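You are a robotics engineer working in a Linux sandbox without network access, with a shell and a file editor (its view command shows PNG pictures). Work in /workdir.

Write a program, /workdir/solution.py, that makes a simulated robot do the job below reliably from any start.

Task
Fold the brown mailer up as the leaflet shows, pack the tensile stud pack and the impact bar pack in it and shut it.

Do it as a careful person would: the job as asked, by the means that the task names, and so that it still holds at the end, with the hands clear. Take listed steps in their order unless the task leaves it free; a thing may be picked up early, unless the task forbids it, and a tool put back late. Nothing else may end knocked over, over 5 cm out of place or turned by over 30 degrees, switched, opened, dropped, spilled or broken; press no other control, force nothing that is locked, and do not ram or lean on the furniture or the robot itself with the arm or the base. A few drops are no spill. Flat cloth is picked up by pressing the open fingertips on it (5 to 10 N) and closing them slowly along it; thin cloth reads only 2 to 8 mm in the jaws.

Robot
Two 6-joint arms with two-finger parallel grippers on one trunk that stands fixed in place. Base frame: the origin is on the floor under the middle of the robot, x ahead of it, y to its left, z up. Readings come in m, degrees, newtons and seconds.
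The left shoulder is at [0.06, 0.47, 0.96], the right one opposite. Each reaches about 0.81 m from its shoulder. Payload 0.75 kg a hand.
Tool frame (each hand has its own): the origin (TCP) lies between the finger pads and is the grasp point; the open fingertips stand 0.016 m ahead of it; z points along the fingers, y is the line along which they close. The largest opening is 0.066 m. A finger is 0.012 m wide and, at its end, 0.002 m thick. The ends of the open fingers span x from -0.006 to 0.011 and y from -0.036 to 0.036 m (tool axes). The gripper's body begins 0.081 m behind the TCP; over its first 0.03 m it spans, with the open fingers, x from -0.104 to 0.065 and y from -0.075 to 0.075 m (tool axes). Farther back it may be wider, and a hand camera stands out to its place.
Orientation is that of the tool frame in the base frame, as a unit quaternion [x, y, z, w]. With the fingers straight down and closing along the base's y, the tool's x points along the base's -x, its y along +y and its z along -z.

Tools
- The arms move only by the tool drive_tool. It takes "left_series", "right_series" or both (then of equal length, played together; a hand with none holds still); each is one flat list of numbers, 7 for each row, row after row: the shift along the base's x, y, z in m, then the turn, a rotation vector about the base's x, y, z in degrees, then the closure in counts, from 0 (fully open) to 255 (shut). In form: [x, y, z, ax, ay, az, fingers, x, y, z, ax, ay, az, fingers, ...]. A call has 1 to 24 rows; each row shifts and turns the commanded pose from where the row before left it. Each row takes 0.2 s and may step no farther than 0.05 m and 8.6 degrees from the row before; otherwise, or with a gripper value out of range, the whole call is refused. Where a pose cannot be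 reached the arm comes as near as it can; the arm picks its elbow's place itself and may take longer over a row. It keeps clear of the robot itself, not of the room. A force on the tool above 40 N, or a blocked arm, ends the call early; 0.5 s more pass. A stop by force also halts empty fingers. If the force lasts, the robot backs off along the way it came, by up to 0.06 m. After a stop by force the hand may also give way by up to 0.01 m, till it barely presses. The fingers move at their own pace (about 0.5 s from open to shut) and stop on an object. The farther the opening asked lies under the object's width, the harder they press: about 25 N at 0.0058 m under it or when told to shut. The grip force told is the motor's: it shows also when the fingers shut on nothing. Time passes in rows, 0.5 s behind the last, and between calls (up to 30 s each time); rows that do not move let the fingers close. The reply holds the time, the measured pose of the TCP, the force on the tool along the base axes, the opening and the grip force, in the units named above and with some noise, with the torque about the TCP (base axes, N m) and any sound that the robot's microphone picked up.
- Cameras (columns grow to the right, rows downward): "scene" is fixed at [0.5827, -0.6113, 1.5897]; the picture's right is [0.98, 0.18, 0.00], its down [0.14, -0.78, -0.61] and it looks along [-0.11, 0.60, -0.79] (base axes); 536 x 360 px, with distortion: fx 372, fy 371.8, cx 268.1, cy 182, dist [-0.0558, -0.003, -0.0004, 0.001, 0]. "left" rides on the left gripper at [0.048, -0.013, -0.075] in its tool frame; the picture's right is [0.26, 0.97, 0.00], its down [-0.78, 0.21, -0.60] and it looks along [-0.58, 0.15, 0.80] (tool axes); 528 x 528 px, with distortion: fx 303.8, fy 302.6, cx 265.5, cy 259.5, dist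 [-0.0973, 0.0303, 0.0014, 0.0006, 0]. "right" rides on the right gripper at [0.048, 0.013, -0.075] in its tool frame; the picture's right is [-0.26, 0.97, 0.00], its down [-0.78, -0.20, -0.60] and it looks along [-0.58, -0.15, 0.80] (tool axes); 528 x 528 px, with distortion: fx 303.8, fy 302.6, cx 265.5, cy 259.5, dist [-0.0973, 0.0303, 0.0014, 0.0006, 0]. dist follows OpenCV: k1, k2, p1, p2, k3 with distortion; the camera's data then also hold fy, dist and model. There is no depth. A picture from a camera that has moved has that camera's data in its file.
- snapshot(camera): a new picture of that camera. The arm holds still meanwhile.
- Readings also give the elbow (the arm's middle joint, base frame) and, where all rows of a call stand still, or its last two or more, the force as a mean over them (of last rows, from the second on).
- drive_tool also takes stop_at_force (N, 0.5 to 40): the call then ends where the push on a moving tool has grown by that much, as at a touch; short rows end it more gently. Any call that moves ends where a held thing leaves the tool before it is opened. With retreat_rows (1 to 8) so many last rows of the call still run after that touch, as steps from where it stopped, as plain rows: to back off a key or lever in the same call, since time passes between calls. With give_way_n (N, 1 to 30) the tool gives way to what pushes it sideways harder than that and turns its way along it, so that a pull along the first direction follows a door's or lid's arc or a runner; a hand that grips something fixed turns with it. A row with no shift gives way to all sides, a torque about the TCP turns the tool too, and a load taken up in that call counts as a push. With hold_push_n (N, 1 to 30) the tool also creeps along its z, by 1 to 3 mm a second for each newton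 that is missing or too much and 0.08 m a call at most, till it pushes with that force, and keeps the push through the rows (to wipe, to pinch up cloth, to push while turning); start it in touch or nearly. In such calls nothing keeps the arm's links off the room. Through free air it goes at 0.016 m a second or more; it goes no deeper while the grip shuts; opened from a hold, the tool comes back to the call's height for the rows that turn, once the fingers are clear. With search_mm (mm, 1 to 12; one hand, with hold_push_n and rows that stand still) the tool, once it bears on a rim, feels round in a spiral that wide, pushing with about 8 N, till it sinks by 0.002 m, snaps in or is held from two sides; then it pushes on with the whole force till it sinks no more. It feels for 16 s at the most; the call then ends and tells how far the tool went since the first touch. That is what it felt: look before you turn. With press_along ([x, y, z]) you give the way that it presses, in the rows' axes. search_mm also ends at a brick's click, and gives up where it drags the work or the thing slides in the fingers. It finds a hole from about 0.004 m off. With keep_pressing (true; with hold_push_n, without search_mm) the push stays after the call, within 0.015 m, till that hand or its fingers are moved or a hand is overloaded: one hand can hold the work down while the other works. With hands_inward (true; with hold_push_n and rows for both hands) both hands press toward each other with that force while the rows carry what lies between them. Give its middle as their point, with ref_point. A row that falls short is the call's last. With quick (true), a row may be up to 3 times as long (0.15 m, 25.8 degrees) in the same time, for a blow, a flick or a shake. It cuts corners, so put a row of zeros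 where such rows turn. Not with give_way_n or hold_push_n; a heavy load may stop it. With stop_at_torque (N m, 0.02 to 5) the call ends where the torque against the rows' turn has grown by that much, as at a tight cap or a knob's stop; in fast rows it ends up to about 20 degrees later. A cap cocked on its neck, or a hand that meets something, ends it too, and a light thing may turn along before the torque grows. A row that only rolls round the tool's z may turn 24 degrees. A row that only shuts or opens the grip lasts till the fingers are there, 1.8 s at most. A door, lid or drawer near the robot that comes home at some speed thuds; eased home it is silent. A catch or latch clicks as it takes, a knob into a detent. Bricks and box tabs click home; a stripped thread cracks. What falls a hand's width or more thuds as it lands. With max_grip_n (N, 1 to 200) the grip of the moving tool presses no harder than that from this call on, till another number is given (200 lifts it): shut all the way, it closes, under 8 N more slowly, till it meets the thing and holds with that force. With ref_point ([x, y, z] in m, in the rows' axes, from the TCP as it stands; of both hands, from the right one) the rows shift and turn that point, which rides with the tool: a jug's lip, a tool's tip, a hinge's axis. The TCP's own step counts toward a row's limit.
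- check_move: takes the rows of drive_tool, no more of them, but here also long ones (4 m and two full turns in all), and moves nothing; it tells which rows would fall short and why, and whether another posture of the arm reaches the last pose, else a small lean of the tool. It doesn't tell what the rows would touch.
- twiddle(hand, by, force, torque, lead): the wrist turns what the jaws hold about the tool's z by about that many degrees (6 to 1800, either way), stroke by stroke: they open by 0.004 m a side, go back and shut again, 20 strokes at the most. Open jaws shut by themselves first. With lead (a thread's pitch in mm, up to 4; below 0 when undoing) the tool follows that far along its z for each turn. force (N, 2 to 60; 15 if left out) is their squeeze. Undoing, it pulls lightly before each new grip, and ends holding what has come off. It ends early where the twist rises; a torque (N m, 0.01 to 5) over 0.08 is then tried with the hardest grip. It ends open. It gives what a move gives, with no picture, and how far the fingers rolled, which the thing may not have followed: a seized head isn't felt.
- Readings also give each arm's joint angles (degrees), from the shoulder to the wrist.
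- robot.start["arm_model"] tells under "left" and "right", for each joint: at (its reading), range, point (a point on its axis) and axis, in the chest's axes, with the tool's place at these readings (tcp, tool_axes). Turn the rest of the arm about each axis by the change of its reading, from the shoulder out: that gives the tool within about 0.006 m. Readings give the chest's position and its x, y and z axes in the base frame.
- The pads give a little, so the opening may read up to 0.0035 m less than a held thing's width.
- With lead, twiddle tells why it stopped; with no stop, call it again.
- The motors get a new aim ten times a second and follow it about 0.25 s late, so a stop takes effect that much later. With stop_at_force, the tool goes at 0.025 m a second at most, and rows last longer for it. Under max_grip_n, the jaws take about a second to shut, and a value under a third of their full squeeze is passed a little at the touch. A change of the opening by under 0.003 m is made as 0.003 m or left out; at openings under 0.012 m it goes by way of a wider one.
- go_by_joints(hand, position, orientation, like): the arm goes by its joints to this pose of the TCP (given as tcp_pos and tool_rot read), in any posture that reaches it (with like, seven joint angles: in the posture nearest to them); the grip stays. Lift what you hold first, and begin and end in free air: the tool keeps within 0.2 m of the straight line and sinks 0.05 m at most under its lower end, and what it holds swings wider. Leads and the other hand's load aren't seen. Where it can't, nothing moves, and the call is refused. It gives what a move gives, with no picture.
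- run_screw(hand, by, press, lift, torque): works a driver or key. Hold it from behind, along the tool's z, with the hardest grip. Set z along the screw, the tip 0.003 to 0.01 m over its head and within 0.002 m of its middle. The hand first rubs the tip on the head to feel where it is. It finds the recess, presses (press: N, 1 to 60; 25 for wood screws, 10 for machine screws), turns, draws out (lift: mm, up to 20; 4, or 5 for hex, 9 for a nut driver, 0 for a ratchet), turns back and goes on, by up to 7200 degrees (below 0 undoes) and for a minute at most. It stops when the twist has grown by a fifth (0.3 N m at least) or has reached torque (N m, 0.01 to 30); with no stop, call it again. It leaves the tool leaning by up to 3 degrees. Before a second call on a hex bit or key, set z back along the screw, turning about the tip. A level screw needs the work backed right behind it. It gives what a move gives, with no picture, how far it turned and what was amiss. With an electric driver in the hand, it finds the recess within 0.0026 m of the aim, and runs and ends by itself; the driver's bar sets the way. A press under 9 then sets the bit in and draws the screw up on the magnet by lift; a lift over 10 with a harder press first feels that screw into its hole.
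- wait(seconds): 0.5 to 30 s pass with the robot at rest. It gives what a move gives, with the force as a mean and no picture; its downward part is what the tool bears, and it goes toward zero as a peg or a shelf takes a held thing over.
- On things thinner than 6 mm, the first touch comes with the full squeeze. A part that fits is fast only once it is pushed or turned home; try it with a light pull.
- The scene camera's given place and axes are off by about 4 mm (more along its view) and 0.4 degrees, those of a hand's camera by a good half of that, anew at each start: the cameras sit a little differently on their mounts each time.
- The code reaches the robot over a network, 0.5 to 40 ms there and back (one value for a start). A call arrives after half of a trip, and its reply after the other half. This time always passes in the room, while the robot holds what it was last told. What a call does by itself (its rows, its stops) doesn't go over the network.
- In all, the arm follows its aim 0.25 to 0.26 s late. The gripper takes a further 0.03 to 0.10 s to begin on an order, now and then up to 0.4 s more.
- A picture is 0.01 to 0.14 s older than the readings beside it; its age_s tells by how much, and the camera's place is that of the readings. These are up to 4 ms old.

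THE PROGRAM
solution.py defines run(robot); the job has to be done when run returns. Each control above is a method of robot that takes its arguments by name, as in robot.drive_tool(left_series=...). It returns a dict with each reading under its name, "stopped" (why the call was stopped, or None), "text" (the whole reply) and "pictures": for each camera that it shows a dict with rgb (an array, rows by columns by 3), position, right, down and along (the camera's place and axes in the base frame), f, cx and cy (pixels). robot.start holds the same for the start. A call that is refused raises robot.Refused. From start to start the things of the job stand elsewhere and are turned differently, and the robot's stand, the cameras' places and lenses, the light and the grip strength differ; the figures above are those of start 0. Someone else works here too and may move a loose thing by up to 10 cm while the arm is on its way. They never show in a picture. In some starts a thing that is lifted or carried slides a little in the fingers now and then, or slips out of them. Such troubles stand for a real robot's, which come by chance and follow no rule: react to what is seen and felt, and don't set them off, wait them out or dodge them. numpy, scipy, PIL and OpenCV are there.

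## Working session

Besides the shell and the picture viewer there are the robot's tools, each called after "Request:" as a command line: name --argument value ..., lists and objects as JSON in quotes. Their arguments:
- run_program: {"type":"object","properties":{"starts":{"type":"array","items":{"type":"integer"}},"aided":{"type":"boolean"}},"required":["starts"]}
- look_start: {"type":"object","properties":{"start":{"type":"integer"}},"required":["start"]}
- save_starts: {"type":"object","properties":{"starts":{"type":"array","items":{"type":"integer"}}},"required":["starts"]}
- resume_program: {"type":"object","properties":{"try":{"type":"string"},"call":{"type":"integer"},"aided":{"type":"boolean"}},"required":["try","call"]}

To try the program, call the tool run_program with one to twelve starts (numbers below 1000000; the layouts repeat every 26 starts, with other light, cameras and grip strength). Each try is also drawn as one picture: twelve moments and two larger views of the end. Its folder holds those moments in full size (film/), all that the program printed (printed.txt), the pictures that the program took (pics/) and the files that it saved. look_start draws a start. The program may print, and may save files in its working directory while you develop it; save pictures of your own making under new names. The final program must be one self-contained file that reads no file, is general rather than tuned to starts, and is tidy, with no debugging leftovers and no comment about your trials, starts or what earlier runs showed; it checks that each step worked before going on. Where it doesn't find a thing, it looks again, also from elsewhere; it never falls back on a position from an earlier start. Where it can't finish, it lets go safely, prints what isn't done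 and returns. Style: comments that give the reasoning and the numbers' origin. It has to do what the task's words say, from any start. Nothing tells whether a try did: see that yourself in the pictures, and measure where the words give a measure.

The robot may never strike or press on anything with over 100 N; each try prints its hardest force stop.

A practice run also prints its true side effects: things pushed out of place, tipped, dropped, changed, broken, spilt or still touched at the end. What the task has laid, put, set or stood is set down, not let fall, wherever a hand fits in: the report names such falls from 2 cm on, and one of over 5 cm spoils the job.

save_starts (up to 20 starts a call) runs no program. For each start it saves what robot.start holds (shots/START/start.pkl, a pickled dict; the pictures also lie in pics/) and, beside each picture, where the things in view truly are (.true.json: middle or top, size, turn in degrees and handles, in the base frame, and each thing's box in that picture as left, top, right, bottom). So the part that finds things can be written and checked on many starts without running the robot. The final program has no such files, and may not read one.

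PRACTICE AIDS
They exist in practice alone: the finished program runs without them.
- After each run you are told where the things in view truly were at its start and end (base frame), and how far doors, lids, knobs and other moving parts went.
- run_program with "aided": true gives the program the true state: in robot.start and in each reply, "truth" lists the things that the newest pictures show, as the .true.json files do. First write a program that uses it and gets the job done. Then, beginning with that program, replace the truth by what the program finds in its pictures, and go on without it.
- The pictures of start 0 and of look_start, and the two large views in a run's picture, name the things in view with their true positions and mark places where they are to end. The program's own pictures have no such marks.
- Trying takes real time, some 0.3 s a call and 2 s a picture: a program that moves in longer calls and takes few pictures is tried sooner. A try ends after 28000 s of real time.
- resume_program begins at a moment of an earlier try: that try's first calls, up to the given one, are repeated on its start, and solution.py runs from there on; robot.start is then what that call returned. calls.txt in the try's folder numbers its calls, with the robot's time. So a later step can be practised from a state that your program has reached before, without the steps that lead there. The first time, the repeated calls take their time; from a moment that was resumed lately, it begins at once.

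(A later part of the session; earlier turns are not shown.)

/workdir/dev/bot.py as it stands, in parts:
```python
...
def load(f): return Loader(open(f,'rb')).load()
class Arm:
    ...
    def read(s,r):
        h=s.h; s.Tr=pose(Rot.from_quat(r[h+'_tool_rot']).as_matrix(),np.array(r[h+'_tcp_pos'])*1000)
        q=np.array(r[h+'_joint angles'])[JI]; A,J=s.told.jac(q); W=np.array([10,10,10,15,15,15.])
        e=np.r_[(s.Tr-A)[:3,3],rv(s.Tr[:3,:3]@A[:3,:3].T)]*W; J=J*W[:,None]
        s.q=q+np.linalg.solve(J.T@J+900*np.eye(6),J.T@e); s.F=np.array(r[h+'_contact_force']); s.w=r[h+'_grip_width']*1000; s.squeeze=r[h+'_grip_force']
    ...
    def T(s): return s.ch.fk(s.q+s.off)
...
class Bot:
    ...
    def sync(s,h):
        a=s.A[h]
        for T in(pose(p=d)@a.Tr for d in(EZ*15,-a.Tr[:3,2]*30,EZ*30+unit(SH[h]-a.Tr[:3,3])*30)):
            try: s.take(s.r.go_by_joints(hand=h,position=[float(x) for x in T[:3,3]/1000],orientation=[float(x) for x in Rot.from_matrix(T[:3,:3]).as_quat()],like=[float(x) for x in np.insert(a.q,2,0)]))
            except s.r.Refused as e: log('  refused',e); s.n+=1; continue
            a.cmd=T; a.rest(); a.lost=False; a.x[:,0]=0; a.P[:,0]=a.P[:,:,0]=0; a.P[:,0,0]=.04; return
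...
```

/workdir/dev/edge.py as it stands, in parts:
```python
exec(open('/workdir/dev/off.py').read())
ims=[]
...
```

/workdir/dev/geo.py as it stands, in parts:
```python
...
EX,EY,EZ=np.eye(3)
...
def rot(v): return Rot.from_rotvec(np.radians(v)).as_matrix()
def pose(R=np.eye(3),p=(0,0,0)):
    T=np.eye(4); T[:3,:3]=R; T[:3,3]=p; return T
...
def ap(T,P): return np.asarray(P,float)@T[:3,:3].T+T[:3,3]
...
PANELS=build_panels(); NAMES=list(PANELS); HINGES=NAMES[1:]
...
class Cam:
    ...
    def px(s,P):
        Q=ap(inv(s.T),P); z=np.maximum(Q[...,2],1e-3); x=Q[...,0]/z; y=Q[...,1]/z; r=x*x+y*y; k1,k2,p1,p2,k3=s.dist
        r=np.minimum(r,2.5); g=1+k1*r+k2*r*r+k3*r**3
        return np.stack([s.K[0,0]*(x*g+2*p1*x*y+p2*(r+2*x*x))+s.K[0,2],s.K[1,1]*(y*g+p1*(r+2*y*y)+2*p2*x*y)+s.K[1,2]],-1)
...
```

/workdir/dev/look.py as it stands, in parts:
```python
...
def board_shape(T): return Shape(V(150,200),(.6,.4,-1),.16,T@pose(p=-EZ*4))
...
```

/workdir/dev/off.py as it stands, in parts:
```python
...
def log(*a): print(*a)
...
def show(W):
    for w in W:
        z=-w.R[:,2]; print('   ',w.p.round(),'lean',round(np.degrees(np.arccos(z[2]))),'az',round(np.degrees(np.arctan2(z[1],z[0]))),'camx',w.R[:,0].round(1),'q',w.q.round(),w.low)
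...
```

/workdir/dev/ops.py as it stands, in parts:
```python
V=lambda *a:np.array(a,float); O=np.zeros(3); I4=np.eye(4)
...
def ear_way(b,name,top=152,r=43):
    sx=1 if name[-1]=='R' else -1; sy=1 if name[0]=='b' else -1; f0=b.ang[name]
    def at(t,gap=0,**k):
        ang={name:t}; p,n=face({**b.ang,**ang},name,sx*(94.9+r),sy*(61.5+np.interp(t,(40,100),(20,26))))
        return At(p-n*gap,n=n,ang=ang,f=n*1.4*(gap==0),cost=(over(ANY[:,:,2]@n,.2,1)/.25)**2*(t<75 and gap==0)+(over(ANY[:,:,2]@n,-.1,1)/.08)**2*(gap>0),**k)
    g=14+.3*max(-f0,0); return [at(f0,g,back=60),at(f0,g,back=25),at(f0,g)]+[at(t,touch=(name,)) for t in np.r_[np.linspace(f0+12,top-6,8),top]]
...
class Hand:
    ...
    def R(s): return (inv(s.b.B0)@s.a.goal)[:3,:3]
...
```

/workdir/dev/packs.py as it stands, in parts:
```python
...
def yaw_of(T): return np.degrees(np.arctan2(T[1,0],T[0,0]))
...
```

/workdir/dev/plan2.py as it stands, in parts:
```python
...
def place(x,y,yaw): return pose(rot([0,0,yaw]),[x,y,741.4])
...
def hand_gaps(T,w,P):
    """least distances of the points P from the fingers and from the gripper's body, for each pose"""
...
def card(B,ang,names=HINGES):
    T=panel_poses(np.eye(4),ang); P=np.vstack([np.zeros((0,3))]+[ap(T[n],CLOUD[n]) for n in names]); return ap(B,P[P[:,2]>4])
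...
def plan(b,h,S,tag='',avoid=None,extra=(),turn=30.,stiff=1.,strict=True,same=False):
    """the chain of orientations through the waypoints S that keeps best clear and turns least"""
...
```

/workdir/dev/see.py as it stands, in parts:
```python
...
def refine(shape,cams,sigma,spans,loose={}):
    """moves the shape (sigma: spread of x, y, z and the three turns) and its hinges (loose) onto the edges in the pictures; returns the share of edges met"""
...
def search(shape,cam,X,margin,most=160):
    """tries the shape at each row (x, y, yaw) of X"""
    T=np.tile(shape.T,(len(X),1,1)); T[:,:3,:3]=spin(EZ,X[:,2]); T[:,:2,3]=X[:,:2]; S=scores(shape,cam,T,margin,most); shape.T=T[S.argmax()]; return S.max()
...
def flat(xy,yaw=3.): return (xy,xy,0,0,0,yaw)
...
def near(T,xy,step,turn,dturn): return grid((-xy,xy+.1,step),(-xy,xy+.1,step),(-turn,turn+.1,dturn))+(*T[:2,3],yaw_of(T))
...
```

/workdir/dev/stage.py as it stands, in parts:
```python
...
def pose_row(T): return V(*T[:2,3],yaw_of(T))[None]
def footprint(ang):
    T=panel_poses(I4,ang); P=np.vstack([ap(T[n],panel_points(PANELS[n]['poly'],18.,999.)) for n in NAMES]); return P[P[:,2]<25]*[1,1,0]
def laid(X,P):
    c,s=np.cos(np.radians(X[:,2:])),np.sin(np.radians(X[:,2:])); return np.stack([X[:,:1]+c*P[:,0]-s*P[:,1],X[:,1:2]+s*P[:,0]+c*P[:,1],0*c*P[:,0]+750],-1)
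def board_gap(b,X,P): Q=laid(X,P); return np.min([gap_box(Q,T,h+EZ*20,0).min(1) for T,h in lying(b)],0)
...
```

View /workdir/view/m.png

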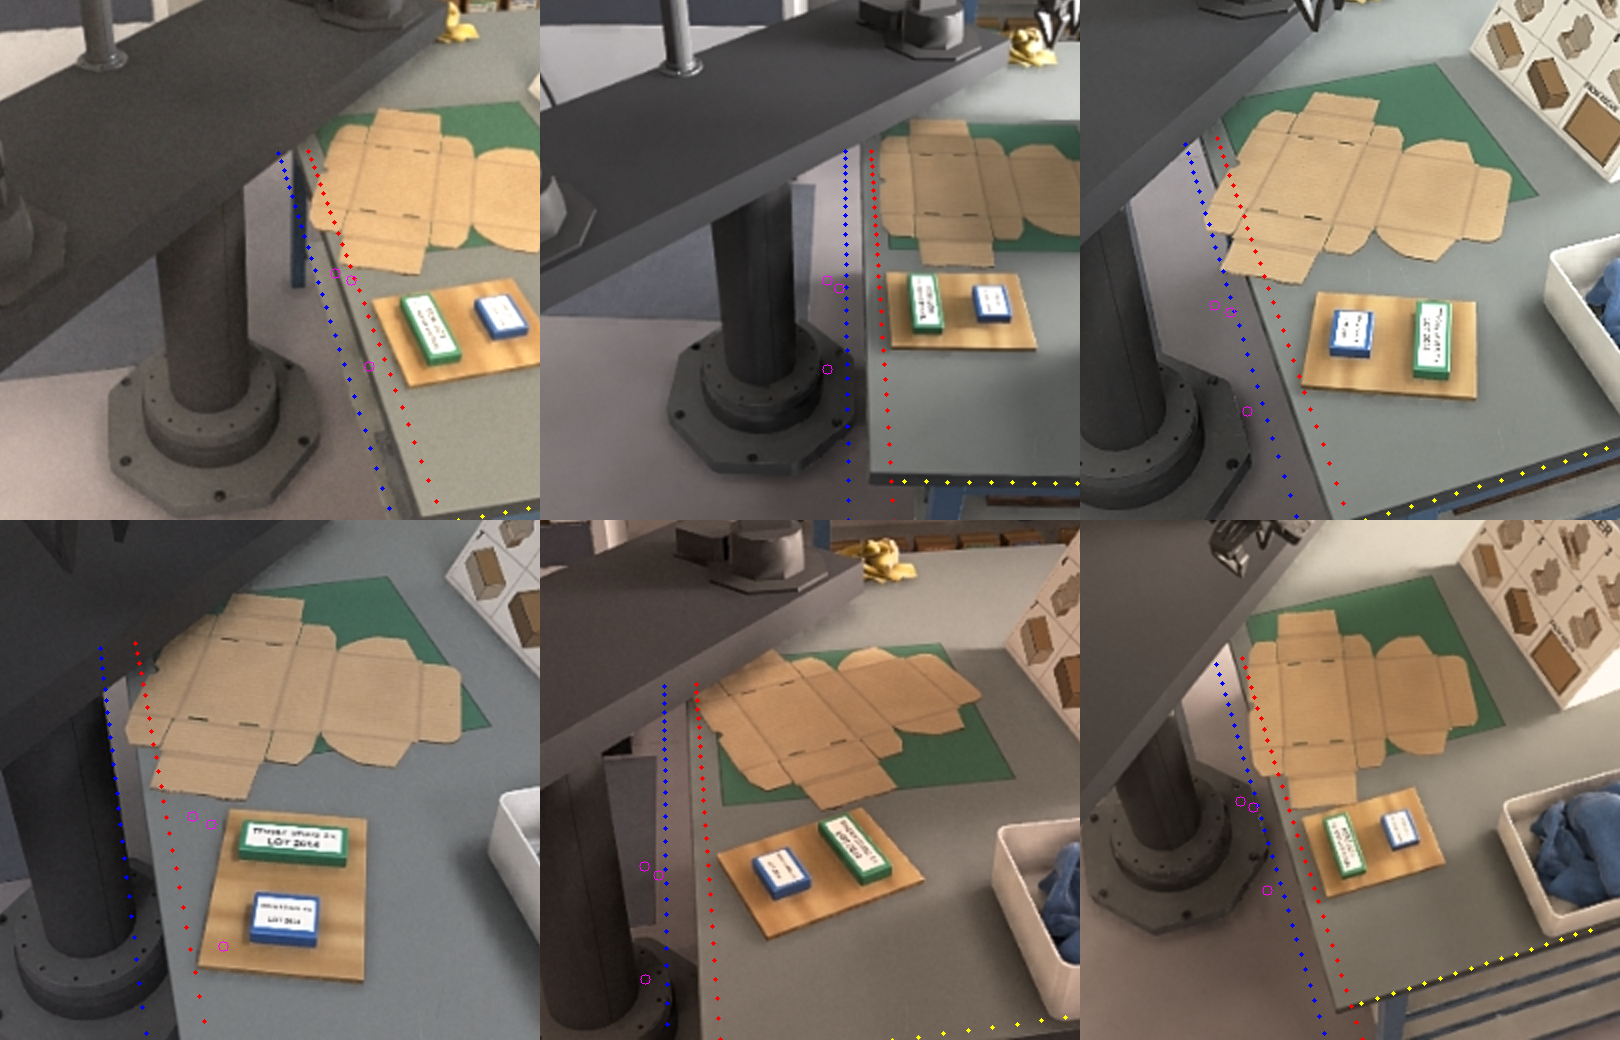

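```bash
cd /workdir && cat > dev/boardtrack.py <<'E'
exec(open('/workdir/dev/off.py').read())
import glob
for run in sys.argv[1:]:
    L=open(f'/workdir/runs/{run}/log.txt').read().split('\n'); w=[l for l in L if l.startswith('mat')][-1].replace('[',' ').replace(']',' ').split(); T=pose(rot(EZ*float(w[-1])),(float(w[-3]),float(w[-2]),752)); S=board_shape(T); T0=None; print(run); last=None
    for f in sorted(glob.glob(f'/workdir/runs/{run}/look_*.pkl'),key=lambda f:int(f.split('_')[-1][:-4])):
        cams,B0,ang,*_=load(f); c=cams[-1]; n=int(f.split('_')[-1][:-4]); keep=S.T.copy(); search(S,c,near(S.T,45,5,15,3),6,60); sh=refine(S,[c],flat(8),(4,3,2))
        if sh<.55: S.T=keep; continue
        T0=T if T0 is None else T0; d=(S.T-T0)[:2,3]
        if last is None or np.linalg.norm(d-last)>3.5:
            i=[k for k,l in enumerate(L) if l.startswith(f'{n} look')]; prev=[l[:60] for l in L[:i[0]] if l.startswith(('=====','position'))][-2:] if i else ''
            print('  ',n,d.round(),round(yaw_of(S.T)-yaw_of(T0)),'box',pose_row(B0).round(),prev); last=d
E
python dev/boardtrack.py 109_start146 109_start148 109_start143 109_start135 109_start154; grep -E "^(position|room|move |shifted|moved)" runs/109_start146/log.txt runs/109_start148/log.txt | cut -d: -f2 | cut -c1-120
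```

```text
109_start146
   83 [-1. -0.] 0 box [[271. 147. -34.]] []
   106 [ 31. -22.] 2 box [[271. 147. -34.]] ['===== room 0']
   274 [ 27. -19.] 2 box [[272. 148. -34.]] ['===== back 0', '===== back 1']
   297 [ 31. -23.] 2 box [[272. 148. -34.]] ['===== back 0', '===== back 1']
   377 [ 27. -20.] 2 box [[345. 175. -62.]] ['===== front 0', 'position front [(345, 175, -62)]']
   411 [ 31. -23.] 2 box [[343. 176. -62.]] ['===== front 0', 'position front [(345, 175, -62)]']
   471 [ 52. -18.] 1 box [[342. 114. -90.]] ['===== earsR 0', 'position sides [(345, 115, -90)]']
   493 [ 48. -14.] 1 box [[355.  65. -90.]] ['===== earsR 1', 'position sides [(355, 65, -90)]']
   521 [ 51. -17.] 1 box [[354.  69. -89.]] ['===== earsR 1', 'position sides [(355, 65, -90)]']
   550 [ 48. -14.] 1 box [[354.  68. -89.]] ['position sides [(355, 65, -90)]', '===== earsL 0']
   599 [ 51. -18.] 1 box [[354.  67. -90.]] ['===== earsL 0', '===== sideR 0']
   609 [ 48. -14.] 1 box [[354.  68. -89.]] ['===== earsL 0', '===== sideR 0']
   619 [ 52. -18.] 1 box [[353.  69. -89.]] ['===== earsL 0', '===== sideR 0']
   624 [ 48. -14.] 1 box [[352.  69. -89.]] ['===== earsL 0', '===== sideR 0']
   629 [ 51. -18.] 1 box [[351.  69. -89.]] ['===== earsL 0', '===== sideR 0']
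   656 [ 48. -14.] 1 box [[352.  69. -89.]] ['===== earsL 0', '===== sideR 0']
   683 [ 51. -18.] 1 box [[350.  91. -89.]] ['===== sideR 0', '===== sideL 0']
   694 [ 48. -14.] 1 box [[351.  91. -89.]] ['===== sideR 0', '===== sideL 0']
   717 [ 51. -18.] 1 box [[351.  90. -89.]] ['===== sideR 0', '===== sideL 0']
   739 [ 48. -14.] 1 box [[365.  65. -86.]] ['===== ten 0', 'position close [(365, 65, -86)]']
   816 [ 51. -18.] 1 box [[364.  66. -86.]] ['===== imp 0', '===== wings 0']
109_start148
   83 [ 1. -0.] 0 box [[247. 160. -44.]] []
   103 [ 35. -26.] 1 box [[246. 160. -45.]] ['===== room 0']
   442 [ 62. -21.] -4 box [[344. 119. -90.]] ['position sides [(335, 155, -82), (345, 115, -90)]', 'position sides [(345, 115, -90)]']
109_start143
   84 [-0.  0.] 1 box [[285.  97. -68.]] []
   105 [28. 19.] 3 box [[285.  97. -68.]] ['===== room 0']
109_start135
   87 [-1.  0.] 0 box [[301. 164. -46.]] []
109_start154
   87 [-1.  0.] -1 box [[308. 229. -28.]] []
   107 [31. -7.] 3 box [[308. 229. -28.]] ['===== room 0']
room -1 [ 31. -23.]
move in tensile stud pack 45 {'finger'
move nudge impact bar pack 37 {'limit'
move nudge impact bar pack 32 {'limit'
move aside impact bar pack 71 {'reach'
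move in impact bar pack 4 {} [362.  19. 751.] 5
position front [(345, 175, -62)]
move left 33 {'body'
moved [-1.63 -0.92] 0.16389807626997563
position sides [(345, 115, -90)]
move left 1 {} [345. 115.] -90
moved [ 1.77 -2.31] -0.24275679045147508
position sides [(355, 65, -90)]
move left 1 {} [355.  65.] -90
moved [-4.27 -1.4 ] 0.533117280468783
position close [(365, 65, -86)]
move left 1 {} [365.  65.] -86
moved [-1.52 -1.27] -0.2534514343606673
move in tensile stud pack 27 {'finger'
move in impact bar pack 7 {'finger'
room -5 [ 35. -26.]
move aside impact bar pack 1 {} [ 520. -200.  746.] 60
move in impact bar pack 7 {} [362.  19. 751.] 5
move aside tensile stud pack 2 {} [ 620. -220.  746.] 40
move in tensile stud pack 28 {'finger'
position loosen [(245, 95, -50)]
shifted [-5.54  3.29] 0.9018220940670912
position front [(335, 205, -70)]
move left 24 {'body'
moved [ 0.73 -1.65] 0.12479447527977568
position sides [(335, 155, -82), (345, 115, -90)]
move left 1 {} [335. 155.] -82
moved [-4.73 -0.01] 0.11444347677809596
position sides [(345, 115, -90)]
move left 1 {} [345. 115.] -90
moved [-3.64 -1.29] 0.37773212660998734
position sides [(355, 65, -90)]
move left 1 {} [355.  65.] -90
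moved [-1.23 -1.07] 0.4336443421265545
position close [(365, 65, -86)]
move left 1 {} [365.  65.] -86
moved [-1.   -2.49] -0.5302179609557816
move in tensile stud pack 25 {'finger'
move in impact bar pack 7 {'finger'
move in impact bar pack 7 {'finger'
position close [(365, 65, -82)]
move right 1221 {'finger'
position close [(365, 65, -82)]
move right 1206 {'finger'
```

```bash
cd /workdir && grep -n -A12 "position sides \[(345, 115" runs/109_start146/log.txt | cut -c1-200 | head -14; grep -n "MARK ears" runs/109_start146/log.txt | head -2; cat > dev/t1.py <<'E'
exec(open('/workdir/dev/off.py').read())
import glob
n=int([l for l in open('/workdir/runs/109_start146/log.txt') if l.startswith('MARK earsR')][0].split()[3])
b=Bot.__new__(Bot); vars(b).update(load(f'/workdir/runs/109_start146/state_{n}.pkl'))
P=footprint(b.ang); X0=pose_row(b.B0); X1=V(345,115,-90)[None]; print(pose_row(b.board),pose_row(b.board0),X0)
print([round(board_gap(b,X0+(X1-X0)*u,P)[0]) for u in np.linspace(0,1,11)])
im=np.full((700,700,3),255,np.uint8); px=lambda p:(int(400-p[1]),int(800-p[0]))
for u,c in((0,(255,0,0)),(.5,(0,160,0)),(1,(0,0,255))):
    for p in laid(X0+(X1-X0)*u,P)[0]: cv2.circle(im,px(p),2,c,-1)
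cv2.polylines(im,[np.array([px(p) for p in ap(b.board,[(75,100,0),(-75,100,0),(-75,-100,0),(75,-100,0)])])],True,(0,0,0))
A=[cv2.resize(np.ascontiguousarray(load(f'/workdir/runs/109_start146/look_{k}.pkl')[0][-1].rgb[60:,60:400,::-1]),(400,350)) for k in sorted(int(f.split('_')[-1][:-4]) for f in glob.glob('/workdir/runs/109_start146/look_*.pkl')) if n<=k<=471]
cv2.imwrite('/workdir/view/m.png',np.hstack([im,np.vstack(A[:2]),np.vstack(A[-2:])]))
E
python dev/t1.py
```

```text
192:position sides [(345, 115, -90)]
193-move left 1 {} [345. 115.] -90
194-417 glance 0.97 347 357 [-1.2 -0.1] 0.2
195-419 pinched w=2 l tip [ 24.9 -65.8  34.5] err [-3.1  0.7 -2.6] P [ 0.2 -0.4  3.6] raw 3 3 box [ 0. -1. -0.] -61.0 0
196-420 moved w=2 l tip [ 26.7 -68.5  36.8] err [-1.3 -2.  -0.4] P [ 1.2  1.1 -0.8] raw 6 3 box [ 2. -3.  2.] -90.0 1
197-428 look 0.89 846 err [-0.2  0.7] -0.2 {}
198-moved [ 1.77 -2.31] -0.24275679045147508
199-plan bearR right 24 {'things': 7, 'body': 10}
200-plan fearR right 22 {'plate': 5, 'finger': 5, 'touch': 5}
201-plan hold left 3 {}
202-434 glance 0.89 535 602 [-0.7  0.1] 0.1
203-437 hold w=0 l tip [-48.2  -0.1   1.8] err [ 1.8 -0.1 -0.3] P [  0.6   1.4 -14.6] raw 9 3 box [ 0. -1. -0.] -90.0 0
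204-plan bearR right 24 {'things': 7, 'body': 10}
190:MARK earsR call 411 t 746
214:MARK earsR call 471 t 896
[[550.2  -80.11 137.34]] [[517.24 -54.55 135.57]] [[344.28 178.53 -61.38]]
[24, 20, 18, 16, 14, 13, 13, 13, 14, 16, 26]
```

View /workdir/view/m.png

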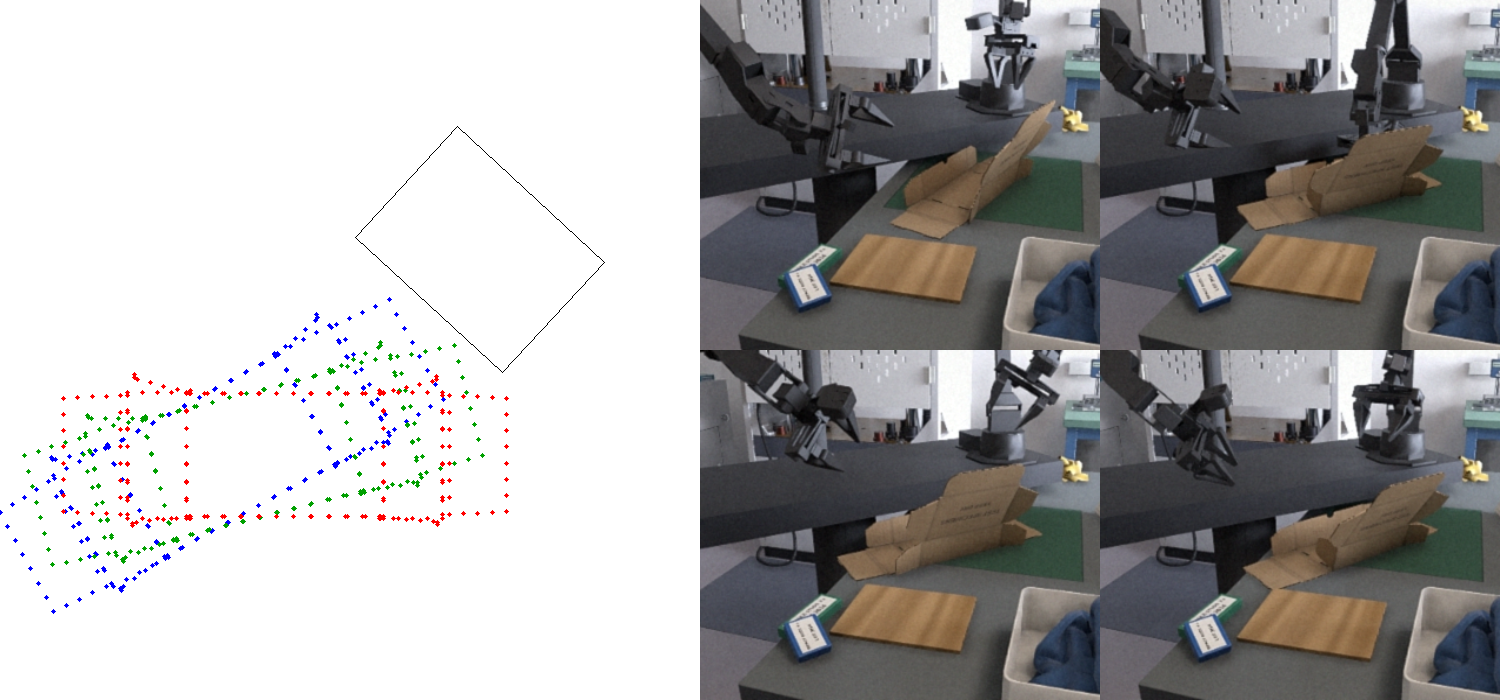

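```bash
cd /workdir && sed -n 204,216p runs/109_start146/log.txt | cut -c1-220; echo; awk '/===== earsR 0/{p=1} /===== earsL/{p=0} p' runs/109_start148/log.txt | grep -vE "glance|pinched|moved" | cut -c1-200; sed -n '438,462p' runs/109_start146/calls.txt | cut -c1-150
```

```text
plan bearR right 24 {'things': 7, 'body': 10}
442 bearR0 w=0 r tip [74.  27.9 34. ] err [ 0.6 -1.8  1.4] P [-3.4  2.4 -0.6] raw 13 13 box [ 0. -1. -0.] -91.0 0 bearR=122.0 back=73.8
443 bearR1 w=0 r tip [62.7 39.7 33.1] err [1.1 0.4 2.4] P [-9.8  6.5 -4.5] raw 12 12 box [ 0. -1. -0.] -91.0 0 bearR=142.1 back=72.2
444 bearR2 w=0 r tip [59.4 41.5 30.6] err [ 0.3 -1.2  0.5] P [-8.6  5.6 -4.4] raw 10 12 box [ 0. -1. -0.] -91.0 0 bearR=147.5 back=72.2
451 look 0.91 533 err [-1.   0.7] 0.6 {'back': (72, -1), 'bearR': (90, -1)}
plan fearR right 22 {'plate': 5, 'touch': 5}
459 fearR0 w=0 r tip [ 71.2 -37.3  31.2] err [-2.7 -9.  -0.6] P [-0.5  1.2 -2.2] raw 11 14 box [-2. 13. -0.] -81.0 0 fearR=0.8 front=98.1
460 fearR1 w=0 r tip [ 64.9 -39.3  27.2] err [ 2.4 -2.3 -3.1] P [-4.   2.1 -8.2] raw 10 13 box [-2. 13. -0.] -81.0 0 fearR=0.8 front=98.0
461 fearR2 w=0 r tip [ 61.9 -43.2  27.1] err [ 2.2 -2.5 -2.6] P [-0.9  0.9 -2.3] raw 10 13 box [-2. 13. -0.] -81.0 0 fearR=0.8 front=99.9
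471 look 0.92 718 err [-0.9  0.8] 0.4 {'front': (83, -1), 'fearR': (2, 1)}
MARK earsR call 471 t 896
===== earsR 1
position sides [(355, 65, -90)]

===== earsR 0
position sides [(335, 155, -82), (345, 115, -90)]
move left 1 {} [335. 155.] -82
384 look 0.85 777 err [-5.7  0.1] 0.1 {}
position sides [(345, 115, -90)]
move left 1 {} [345. 115.] -90
401 look 0.88 825 err [-4.6 -0.3] 0.4 {}
plan bearR right 18 {'things': 12, 'body': 11}
plan fearR right 20 {'plate': 6, 'touch': 5}
plan hold left 3 {}
411 hold w=0 l tip [-48.6   0.8   2. ] err [ 1.4  0.8 -0.1] P [-2.7 -2.5 -8. ] raw 9 2 box [ 5.  0. -0.] -90.0 0
plan bearR right 18 {'things': 12, 'body': 11}
415 bearR0 w=0 r tip [73.7 31.  34. ] err [0.7 0.2 0.6] P [-2.9  1.8  0.6] raw 12 11 box [ 5.  0. -0.] -90.0 0 bearR=124.4 back=71.6
416 bearR1 w=0 r tip [60.  39.9 32.3] err [-1.6 -0.3  1. ] P [ 1.8 -0.3  0.2] raw 14 12 box [ 5.  0. -0.] -90.0 0 bearR=143.2 back=68.9
417 bearR2 w=0 r tip [61.4 45.5 28. ] err [ 2.5  1.9 -2.6] P [ 4.5 -2.6  2.5] raw 14 13 box [ 5.  0. -0.] -90.0 0 bearR=149.2 back=68.7
424 look 0.88 443 err [-5.1  0.2] 0.2 {'back': (68, -1), 'bearR': (91, -2)}
plan fearR right 21 {'plate': 6, 'touch': 5}
430 fearR0 w=0 r tip [ 69.5 -36.8  31.4] err [-4.7 -9.6  0.5] P [-0.4  1.6  0.7] raw 15 11 box [-6. 19. -0.] -78.0 0 fearR=0.0 front=90.4
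431 fearR1 w=0 r tip [ 61.  -35.2  32.3] err [-1.6  1.   2.7] P [-5.2  3.  -2.2] raw 16 14 box [-6. 19. -0.] -78.0 0 fearR=0.0 front=93.3
432 fearR2 w=0 r tip [ 56.9 -37.5  32.4] err [-2.8  2.4  3.2] P [-3.   1.8 -1.5] raw 18 14 box [-5. 19. -0.] -78.0 0 fearR=0.0 front=96.2
442 look 0.83 672 err [-4.6 -1.2] -0.8 {'front': (84, 2), 'fearR': (0, 3)}
MARK earsR call 442 t 885
===== earsR 1
position sides [(355, 65, -90)]
move left 1 {} [355.  65.] -90
461 look 0.89 835 err [-5.2 -0.1] 0.4 {}
plan fearR right 7 {'plate': 12}
plan hold left 0 {}
469 hold w=0 l tip [-30.2   0.    1.4] err [-0.2  0.   0. ] P [ -0.5  -0.4 -11.2] raw 13 2 box [ 5.  0. -0.] -90.0 0
plan fearR right 7 {'plate': 12}
476 fearR0 w=0 r tip [ 73.2 -28.7  29.7] err [-0.1 -1.6 -0.2] P [-2.  -0.1 -2.7] raw 15 10 box [ 5.  0. -0.] -90.0 0 fearR=127.4 front=80.0
477 fearR1 w=0 r tip [ 64.  -36.6  26.2] err [ 1.4 -1.  -2.9] P [ 2.1 -2.3  1.6] raw 13 10 box [ 5.  0. -0.] -90.0 0 fearR=143.5 front=76.5
478 fearR2 w=0 r tip [ 61.9 -38.3  26.3] err [ 2.   0.5 -2.4] P [-1.  -1.2  0.4] raw 16 11 box [ 5.  0. -0.] -90.0 0 fearR=146.6 front=76.3
489 look 0.89 753 err [-5.5  0.6] 0.5 {'front': (76, 0), 'fearR': (89, -4)}
DONE earsR {'lid': -17, 'fearR': 89, 'front': 76, 'back': 69, 'bearR': 91}
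MARK earsL call 489 t 991
438 806.5 s drive_tool
439 808.0 s drive_tool
440 808.8 s drive_tool
441 812.1 s drive_tool
442 813.0 s drive_tool
443 814.1 s drive_tool
444 814.8 s drive_tool
445 835.4 s wait
446 838.0 s drive_tool
447 839.7 s drive_tool
448 842.6 s drive_tool
449 843.6 s wait
450 843.6 s snapshot
451 843.7 s snapshot
452 850.9 s drive_tool
453 851.8 s drive_tool
454 853.3 s drive_tool
455 854.0 s drive_tool
456 854.8 s drive_tool
457 855.5 s drive_tool
458 858.6 s drive_tool
459 859.5 s drive_tool
460 860.5 s drive_tool
461 861.4 s drive_tool
462 881.9 s wait
```

```bash
cd /workdir && grep -E "^plan [fb]ear" -A3 runs/10[789]*/log.txt | python3 -c "
import sys,re
cur=None
for l in sys.stdin:
    m=re.match(r'runs/(\S+)/log.txt[:-]plan (\w+) \w+ (\d+) (.*)',l)
    if m: cur=m.groups(); continue
    m=re.search(r'([fb]ear.)2 .* (-?[\d.]+) \d+ [fb]ear.=(-?[\d.]+)',l)
    if m and cur and (float(m[3])<130 or int(cur[2])>19): print(*cur,'->',m[3])
" | cut -c1-130; cat > dev/t1.py <<'E'
exec(open('/workdir/dev/off.py').read())
b=Bot.__new__(Bot); vars(b).update(load(f'/workdir/runs/109_start146/state_471.pkl')); cams,B0,ang,*_=load('/workdir/runs/109_start146/look_451.pkl'); b.B0=B0; b.ang=ang; print(pose_row(B0),{k:round(v) for k,v in ang.items()})
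show(plan(b,'right',ear_way(b,'fearR'),'x',avoid=())); b.B0=place(355,65,-90); show(plan(b,'right',ear_way(b,'fearR'),'x',avoid=()))
E
python dev/t1.py
```

```text
107_start100 bearR 21 {'things': 12, 'body': 9} -> 147.5
107_start100 fearL 23 {'finger': -2} -> 151.6
107_start101 bearR 23 {'things': 11, 'body': 10} -> 148.7
107_start101 bearL 36 {'finger': -2, 'body': 3} -> 152.9
107_start101 fearL 22 {'plate': 12, 'table': 8, 'finger': 0} -> 150.4
107_start78 fearL 24 {'finger': -2} -> 150.3
107_start85 bearR 27 {'things': 4, 'finger': 5, 'body': 10} -> 148.4
107_start90 bearR 30 {'things': 8, 'finger': 3, 'body': 11, 'touch': 6} -> 150.3
107_start90 bearL 35 {'finger': -2, 'body': 4} -> 151.2
107_start90 fearL 22 {'plate': 10, 'table': 8, 'finger': 0, 'touch': 7} -> 154.7
107_start91 bearR 29 {'things': 8, 'body': 13, 'touch': 5} -> 148.3
107_start91 fearR 21 {'finger': -2} -> 148.5
107_start92 bearR 23 {'things': 13, 'body': 9} -> 147.6
107_start92 bearL 20 {'finger': 4, 'body': 10} -> 150.0
107_start92 fearL 20 {'plate': 14, 'table': 8, 'finger': 0, 'touch': 7} -> 153.8
107_start94 bearR 48 {'things': 1, 'finger': 4, 'body': 4, 'touch': 6} -> 149.8
107_start94 fearR 20 {'finger': 4, 'touch': 5} -> -0.9
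107_start94 bearL 24 {'finger': 5, 'body': 3, 'touch': 6} -> 149.2
107_start97 bearL 34 {'finger': -1, 'body': 0, 'touch': 7} -> 152.0
107_start97 fearL 24 {'plate': 15, 'finger': -2} -> 148.3
108_start104 bearR 23 {'finger': 4, 'body': 9} -> 146.9
108_start104 fearL 27 {'finger': -3} -> 154.2
108_start105 bearR 47 {'things': 5, 'finger': 4, 'body': 3, 'touch': 6} -> 146.9
108_start106 bearR 33 {'things': 9, 'finger': 4, 'body': 12, 'touch': 5} -> 149.3
108_start106 fearL 27 {'finger': -3} -> 150.8
108_start107 bearR 43 {'things': 1, 'finger': 3, 'body': 11, 'touch': 7} -> 146.4
108_start107 bearL 20 {'table': 9, 'body': 7} -> 151.5
108_start107 fearL 27 {'plate': 10, 'finger': -2} -> 152.4
108_start108 bearR 21 {'finger': 4, 'body': 10} -> 146.4
108_start108 bearL 33 {'finger': 0, 'body': 8} -> 153.2
108_start108 fearL 23 {'plate': 10, 'table': 9, 'finger': 0} -> 153.3
108_start109 bearR 17 {'body': 11} -> -4.4
108_start110 bearR 28 {'things': 6, 'finger': 2, 'body': 13, 'touch': 5} -> 147.7
108_start110 fearL 22 {'finger': -2} -> 153.2
108_start112 bearR 20 {'things': 9, 'body': 10, 'touch': 7} -> 146.8
108_start112 bearL 34 {'finger': 0, 'body': 4} -> 152.9
108_start125 bearR 24 {'body': 10} -> 146.8
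108_start125 fearL 30 {'plate': 15, 'finger': -3} -> 149.0
108_start126 bearR 24 {'things': 11, 'body': 10} -> 147.1
108_start126 fearL 22 {'plate': 12, 'table': 8, 'finger': 0, 'touch': 7} -> 152.9
108_start129 bearR 30 {'things': 10, 'finger': 4, 'body': 9, 'touch': 5} -> 148.1
108_start129 fearL 21 {'plate': 11, 'table': 9, 'finger': 0, 'touch': 7} -> 149.9
109_start133 bearR 22 {'things': 11, 'body': 10} -> 147.0
109_start133 fearL 42 {'plate': 1, 'finger': 4, 'touch': 4} -> 153.6
109_start134 bearR 22 {'finger': 4, 'body': 10} -> 145.3
109_start134 bearL 29 {'things': 12, 'body': 6, 'touch': 5} -> 153.8
109_start134 fearL 68 {'plate': 9, 'finger': -4, 'touch': 6} -> 150.0
109_start135 bearR 27 {'things': 3, 'body': 13, 'touch': 6} -> 149.7
109_start135 fearL 20 {'plate': 12, 'finger': 2, 'touch': 6} -> 153.9
109_start137 bearR 24 {'things': 10, 'body': 11} -> 150.9
109_start137 bearL 21 {'body': 10, 'touch': 6} -> 150.3
109_start139 bearR 20 {'body': 10} -> 146.7
109_start139 fearL 29 {'plate': 7, 'finger': 2, 'touch': 6} -> 152.3
109_start141 bearR 27 {'things': 8, 'body': 8} -> 146.1
109_start141 fearL 40 {'plate': 1, 'finger': 3, 'touch': 6} -> 155.7
109_start143 bearR 42 {'things': 5, 'body': 8, 'touch': 7} -> 147.9
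109_start143 fearR 20 {'plate': 4, 'finger': 4, 'touch': 7} -> 150.7
109_start143 bearL 43 {'things': 9, 'finger': 0, 'body': 3} -> 152.4
109_start143 fearL 20 {'plate': 14, 'finger': 2, 'touch': 6} -> 155.5
109_start146 bearR 24 {'things': 7, 'body': 10} -> 147.5
109_start146 fearR 22 {'plate': 5, 'touch': 5} -> 0.8
109_start146 fearL 21 {'plate': 5, 'finger': 3, 'touch': 6} -> 151.1
109_start148 fearR 21 {'plate': 6, 'touch': 5} -> 0.0
109_start148 bearL 34 {'things': 11, 'finger': 2, 'body': 3, 'touch': 7} -> 149.9
109_start148 fearL 27 {'plate': 3, 'finger': 2, 'touch': 6} -> 154.3
109_start152 bearR 21 {'finger': 4, 'body': 10} -> 144.0
109_start152 fearL 22 {'plate': 3, 'finger': 3, 'touch': 7} -> 153.0
109_start154 bearR 25 {'things': 5, 'body': 12} -> 149.8
109_start155 bearR 34 {'things': 10, 'finger': 3, 'body': 12, 'touch': 6} -> 149.2
[[342.69 113.23 -90.24]] {'front': 80, 'back': 79, 'lid': -18, 'tuck': 0, 'fearL': -5, 'bearL': -15, 'outerL': 1, 'topL': -1, 'innerL': -1, 'wingL': -14, 'fearR': -5, 'bearR': 88, 'outerR': -1, 'topR': 0, 'innerR': 1, 'wingR': 0}
plan x right 22 {'plate': 5, 'finger': 5, 'touch': 5}
    [141. -98.  75.] lean 9 az -60 camx [0.  1.  0.1] q [  71.   30.   94.   -8.   50. -105.] {}
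    [138. -94.  40.] lean 9 az -60 camx [0.  1.  0.1] q [  70.   34.   93.   -8.   46. -104.] {}
    [136. -90.  15.] lean 9 az -60 camx [0.  1.  0.1] q [  70.   38.   93.   -8.   43. -104.] {'plate': 5, 'finger': 5}
    [138. -66.  19.] lean 9 az 0 camx [ 0.  1. -0.] q [  63.   38.   92.    6.   43. -121.] {'touch': 5}
    [136. -52.  22.] lean 18 az 0 camx [ 0.  1. -0.] q [  59.   36.   98.   17.   33. -134.] {'touch': 6}
    [129. -38.  25.] lean 27 az 0 camx [ 0.  1. -0.] q [  56.   35.  101.   36.   26. -154.] {}
    [117. -28.  29.] lean 27 az 0 camx [ 0.  1. -0.] q [  56.   37.   97.   33.   28. -151.] {}
    [101. -24.  31.] lean 27 az 20 camx [-0.   1.  -0.2] q [  54.   42.   85.   34.   43. -150.] {}
    [ 87. -24.  33.] lean 27 az 20 camx [-0.   1.  -0.2] q [  55.   44.   82.   33.   44. -147.] {}
    [ 74. -29.  32.] lean 27 az 20 camx [-0.   1.  -0.2] q [  56.   45.   79.   32.   44. -145.] {}
    [ 62. -38.  30.] lean 27 az 20 camx [-0.   1.  -0.2] q [  57.   46.   77.   31.   44. -143.] {}
    [ 60. -41.  30.] lean 27 az 20 camx [-0.   1.  -0.2] q [  58.   46.   77.   31.   44. -142.] {}
plan x right 15 {'plate': 9, 'finger': 4}
    [184. -89.  51.] lean 54 az 0 camx [-0.4 -0.7  0.6] q [ 40.  27. 137. 118.  45. -27.] {}
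    [156. -89.  30.] lean 54 az 0 camx [-0.4 -0.7  0.6] q [ 44.  32. 132. 123.  44. -29.] {}
    [136. -90.  15.] lean 54 az -11 camx [-0.5 -0.8  0.4] q [ 52.  35. 133. 148.  43. -48.] {'plate': 9, 'finger': 4}
    [138. -65.  20.] lean 54 az -11 camx [-0.5 -0.8  0.4] q [ 48.  35. 130. 141.  41. -44.] {}
    [135. -50.  22.] lean 54 az -11 camx [-0.5 -0.8  0.4] q [ 46.  35. 128. 137.  40. -41.] {}
    [127. -36.  25.] lean 54 az -11 camx [-0.5 -0.8  0.4] q [ 46.  35. 124. 134.  38. -38.] {}
    [115. -28.  29.] lean 54 az -11 camx [-0.5 -0.8  0.4] q [ 46.  36. 121. 132.  36. -35.] {}
    [102. -24.  31.] lean 54 az -11 camx [-0.5 -0.8  0.4] q [ 47.  36. 119. 131.  34. -32.] {}
    [ 88. -24.  33.] lean 54 az -11 camx [-0.5 -0.8  0.4] q [ 49.  37. 116. 131.  33. -31.] {}
    [ 74. -29.  32.] lean 54 az 0 camx [-0.4 -0.7  0.6] q [ 47.  40. 109. 110.  36.  -8.] {}
    [ 62. -38.  30.] lean 54 az 11 camx [-0.4 -0.6  0.7] q [ 45.  43. 102.  93.  42.  11.] {}
    [ 60. -41.  30.] lean 54 az 11 camx [-0.4 -0.6  0.7] q [ 46.  43. 102.  94.  42.  11.] {}
```

```bash
cd /workdir && cat > dev/t1.py <<'E'
exec(open('/workdir/dev/off.py').read())
import glob
def log(*a): pass
rows=[]
for d in sorted(glob.glob('/workdir/runs/109_*'))+['/workdir/runs/107_start94']:
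    st=lk=None; prev=None
    for l in open(d+'/log.txt'):
        w=l.split()
        if w[0]=='MARK': st=w[-3]
        if len(w)>1 and w[1]=='look': lk=w[0]
        if len(w)>1 and re.fullmatch('[fb]ear[LR]2',w[1]):
            n=w[1][:5]; b=Bot.__new__(Bot); vars(b).update(load(f'{d}/state_{st}.pkl')); b.shy=0; cams,B0,ang,ranges,loose,slack,Bt,true=load(f'{d}/look_{lk}.pkl'); b.B0=B0; b.ang={**ang,**{k:true[k] for k in('front','back',n)}}
            S=ear_way(b,n); h='right' if n[-1]=='R' else 'left'; W=plan(b,h,S,avoid=(),strict=False); c=b.last
            ft=[round(hand_gaps(x.T[None],0,card(b.B0,{**b.ang,**x.ang},(n,)))[0,0]-1.4) for x in W[3:7]]
            print(d[-8:],n,round(c),ft,'lean',round(np.degrees(np.arccos(-W[3].R[2,2]))),'wall',round(b.ang[PANELS[n]['parent']]),w[-2],flush=True)
E
OMP_NUM_THREADS=1 python dev/t1.py | sort -t'[' -k2 -n | head -30
```

```text
start133 fearL 43 [-8, -7, -4, -4] lean 0 wall 76 fearL=153.6
start133 bearL 13 [-7, -1, 2, 3] lean 54 wall 69 bearL=151.1
start143 fearR 20 [-7, -6, -3, -1] lean 18 wall 83 fearR=150.7
start148 fearR 21 [-7, -6, -3, -1] lean 18 wall 83 fearR=0.0
_start94 bearL 24 [-6, -2, 1, 3] lean 54 wall 74 bearL=149.2
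_start94 bearR 49 [-6, -6, -1, 1] lean 45 wall 80 bearR=149.8
_start94 fearL 25 [-6, -2, 0, 2] lean 54 wall 77 fearL=154.6
_start94 fearR 20 [-6, -7, -5, -2] lean 18 wall 84 fearR=-0.9
start135 fearL 21 [-6, -2, 0, 2] lean 54 wall 76 fearL=153.9
start137 bearL 21 [-6, -2, 0, 2] lean 54 wall 70 bearL=150.3
start141 fearL 39 [-6, -6, -6, -1] lean 9 wall 76 fearL=155.7
start146 bearL 17 [-6, -2, 0, 0] lean 54 wall 73 bearL=145.8
start146 fearL 20 [-6, -1, 1, 2] lean 54 wall 75 fearL=151.1
start148 fearL 27 [-6, -2, 0, 2] lean 54 wall 76 fearL=154.3
start154 fearL 16 [-6, -1, 2, 2] lean 54 wall 76 fearL=152.4
start133 fearR 16 [-5, -1, 3, 2] lean 54 wall 83 fearR=151.0
start134 fearL 22 [-5, -1, 2, 2] lean 54 wall 75 fearL=150.0
start135 bearL 17 [-5, -3, 0, 2] lean 54 wall 73 bearL=152.7
start135 bearR 26 [-5, -3, -2, 1] lean 54 wall 81 bearR=149.7
start135 fearR 12 [-5, -1, 3, 2] lean 54 wall 83 fearR=148.6
start137 fearL 16 [-5, 0, 1, 1] lean 54 wall 74 fearL=151.0
start139 bearL 14 [-5, -1, 2, 3] lean 63 wall 71 bearL=152.9
start139 fearR 6 [-5, -1, 3, 3] lean 45 wall 86 fearR=149.3
start143 bearL 40 [-5, -3, 0, 3] lean 45 wall 71 bearL=152.4
start146 fearR 22 [-5, -2, 1, 4] lean 54 wall 81 fearR=0.8
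start148 bearL 36 [-5, -4, 0, 2] lean 45 wall 69 bearL=149.9
start152 fearL 23 [-5, -1, 2, 1] lean 54 wall 76 fearL=153.0
start152 fearR 5 [-5, 0, 4, 5] lean 54 wall 82 fearR=146.2
start154 bearL 15 [-5, -3, 0, 2] lean 54 wall 71 bearL=150.1
start155 fearL 15 [-5, -1, 2, 2] lean 54 wall 76 fearL=151.3
```

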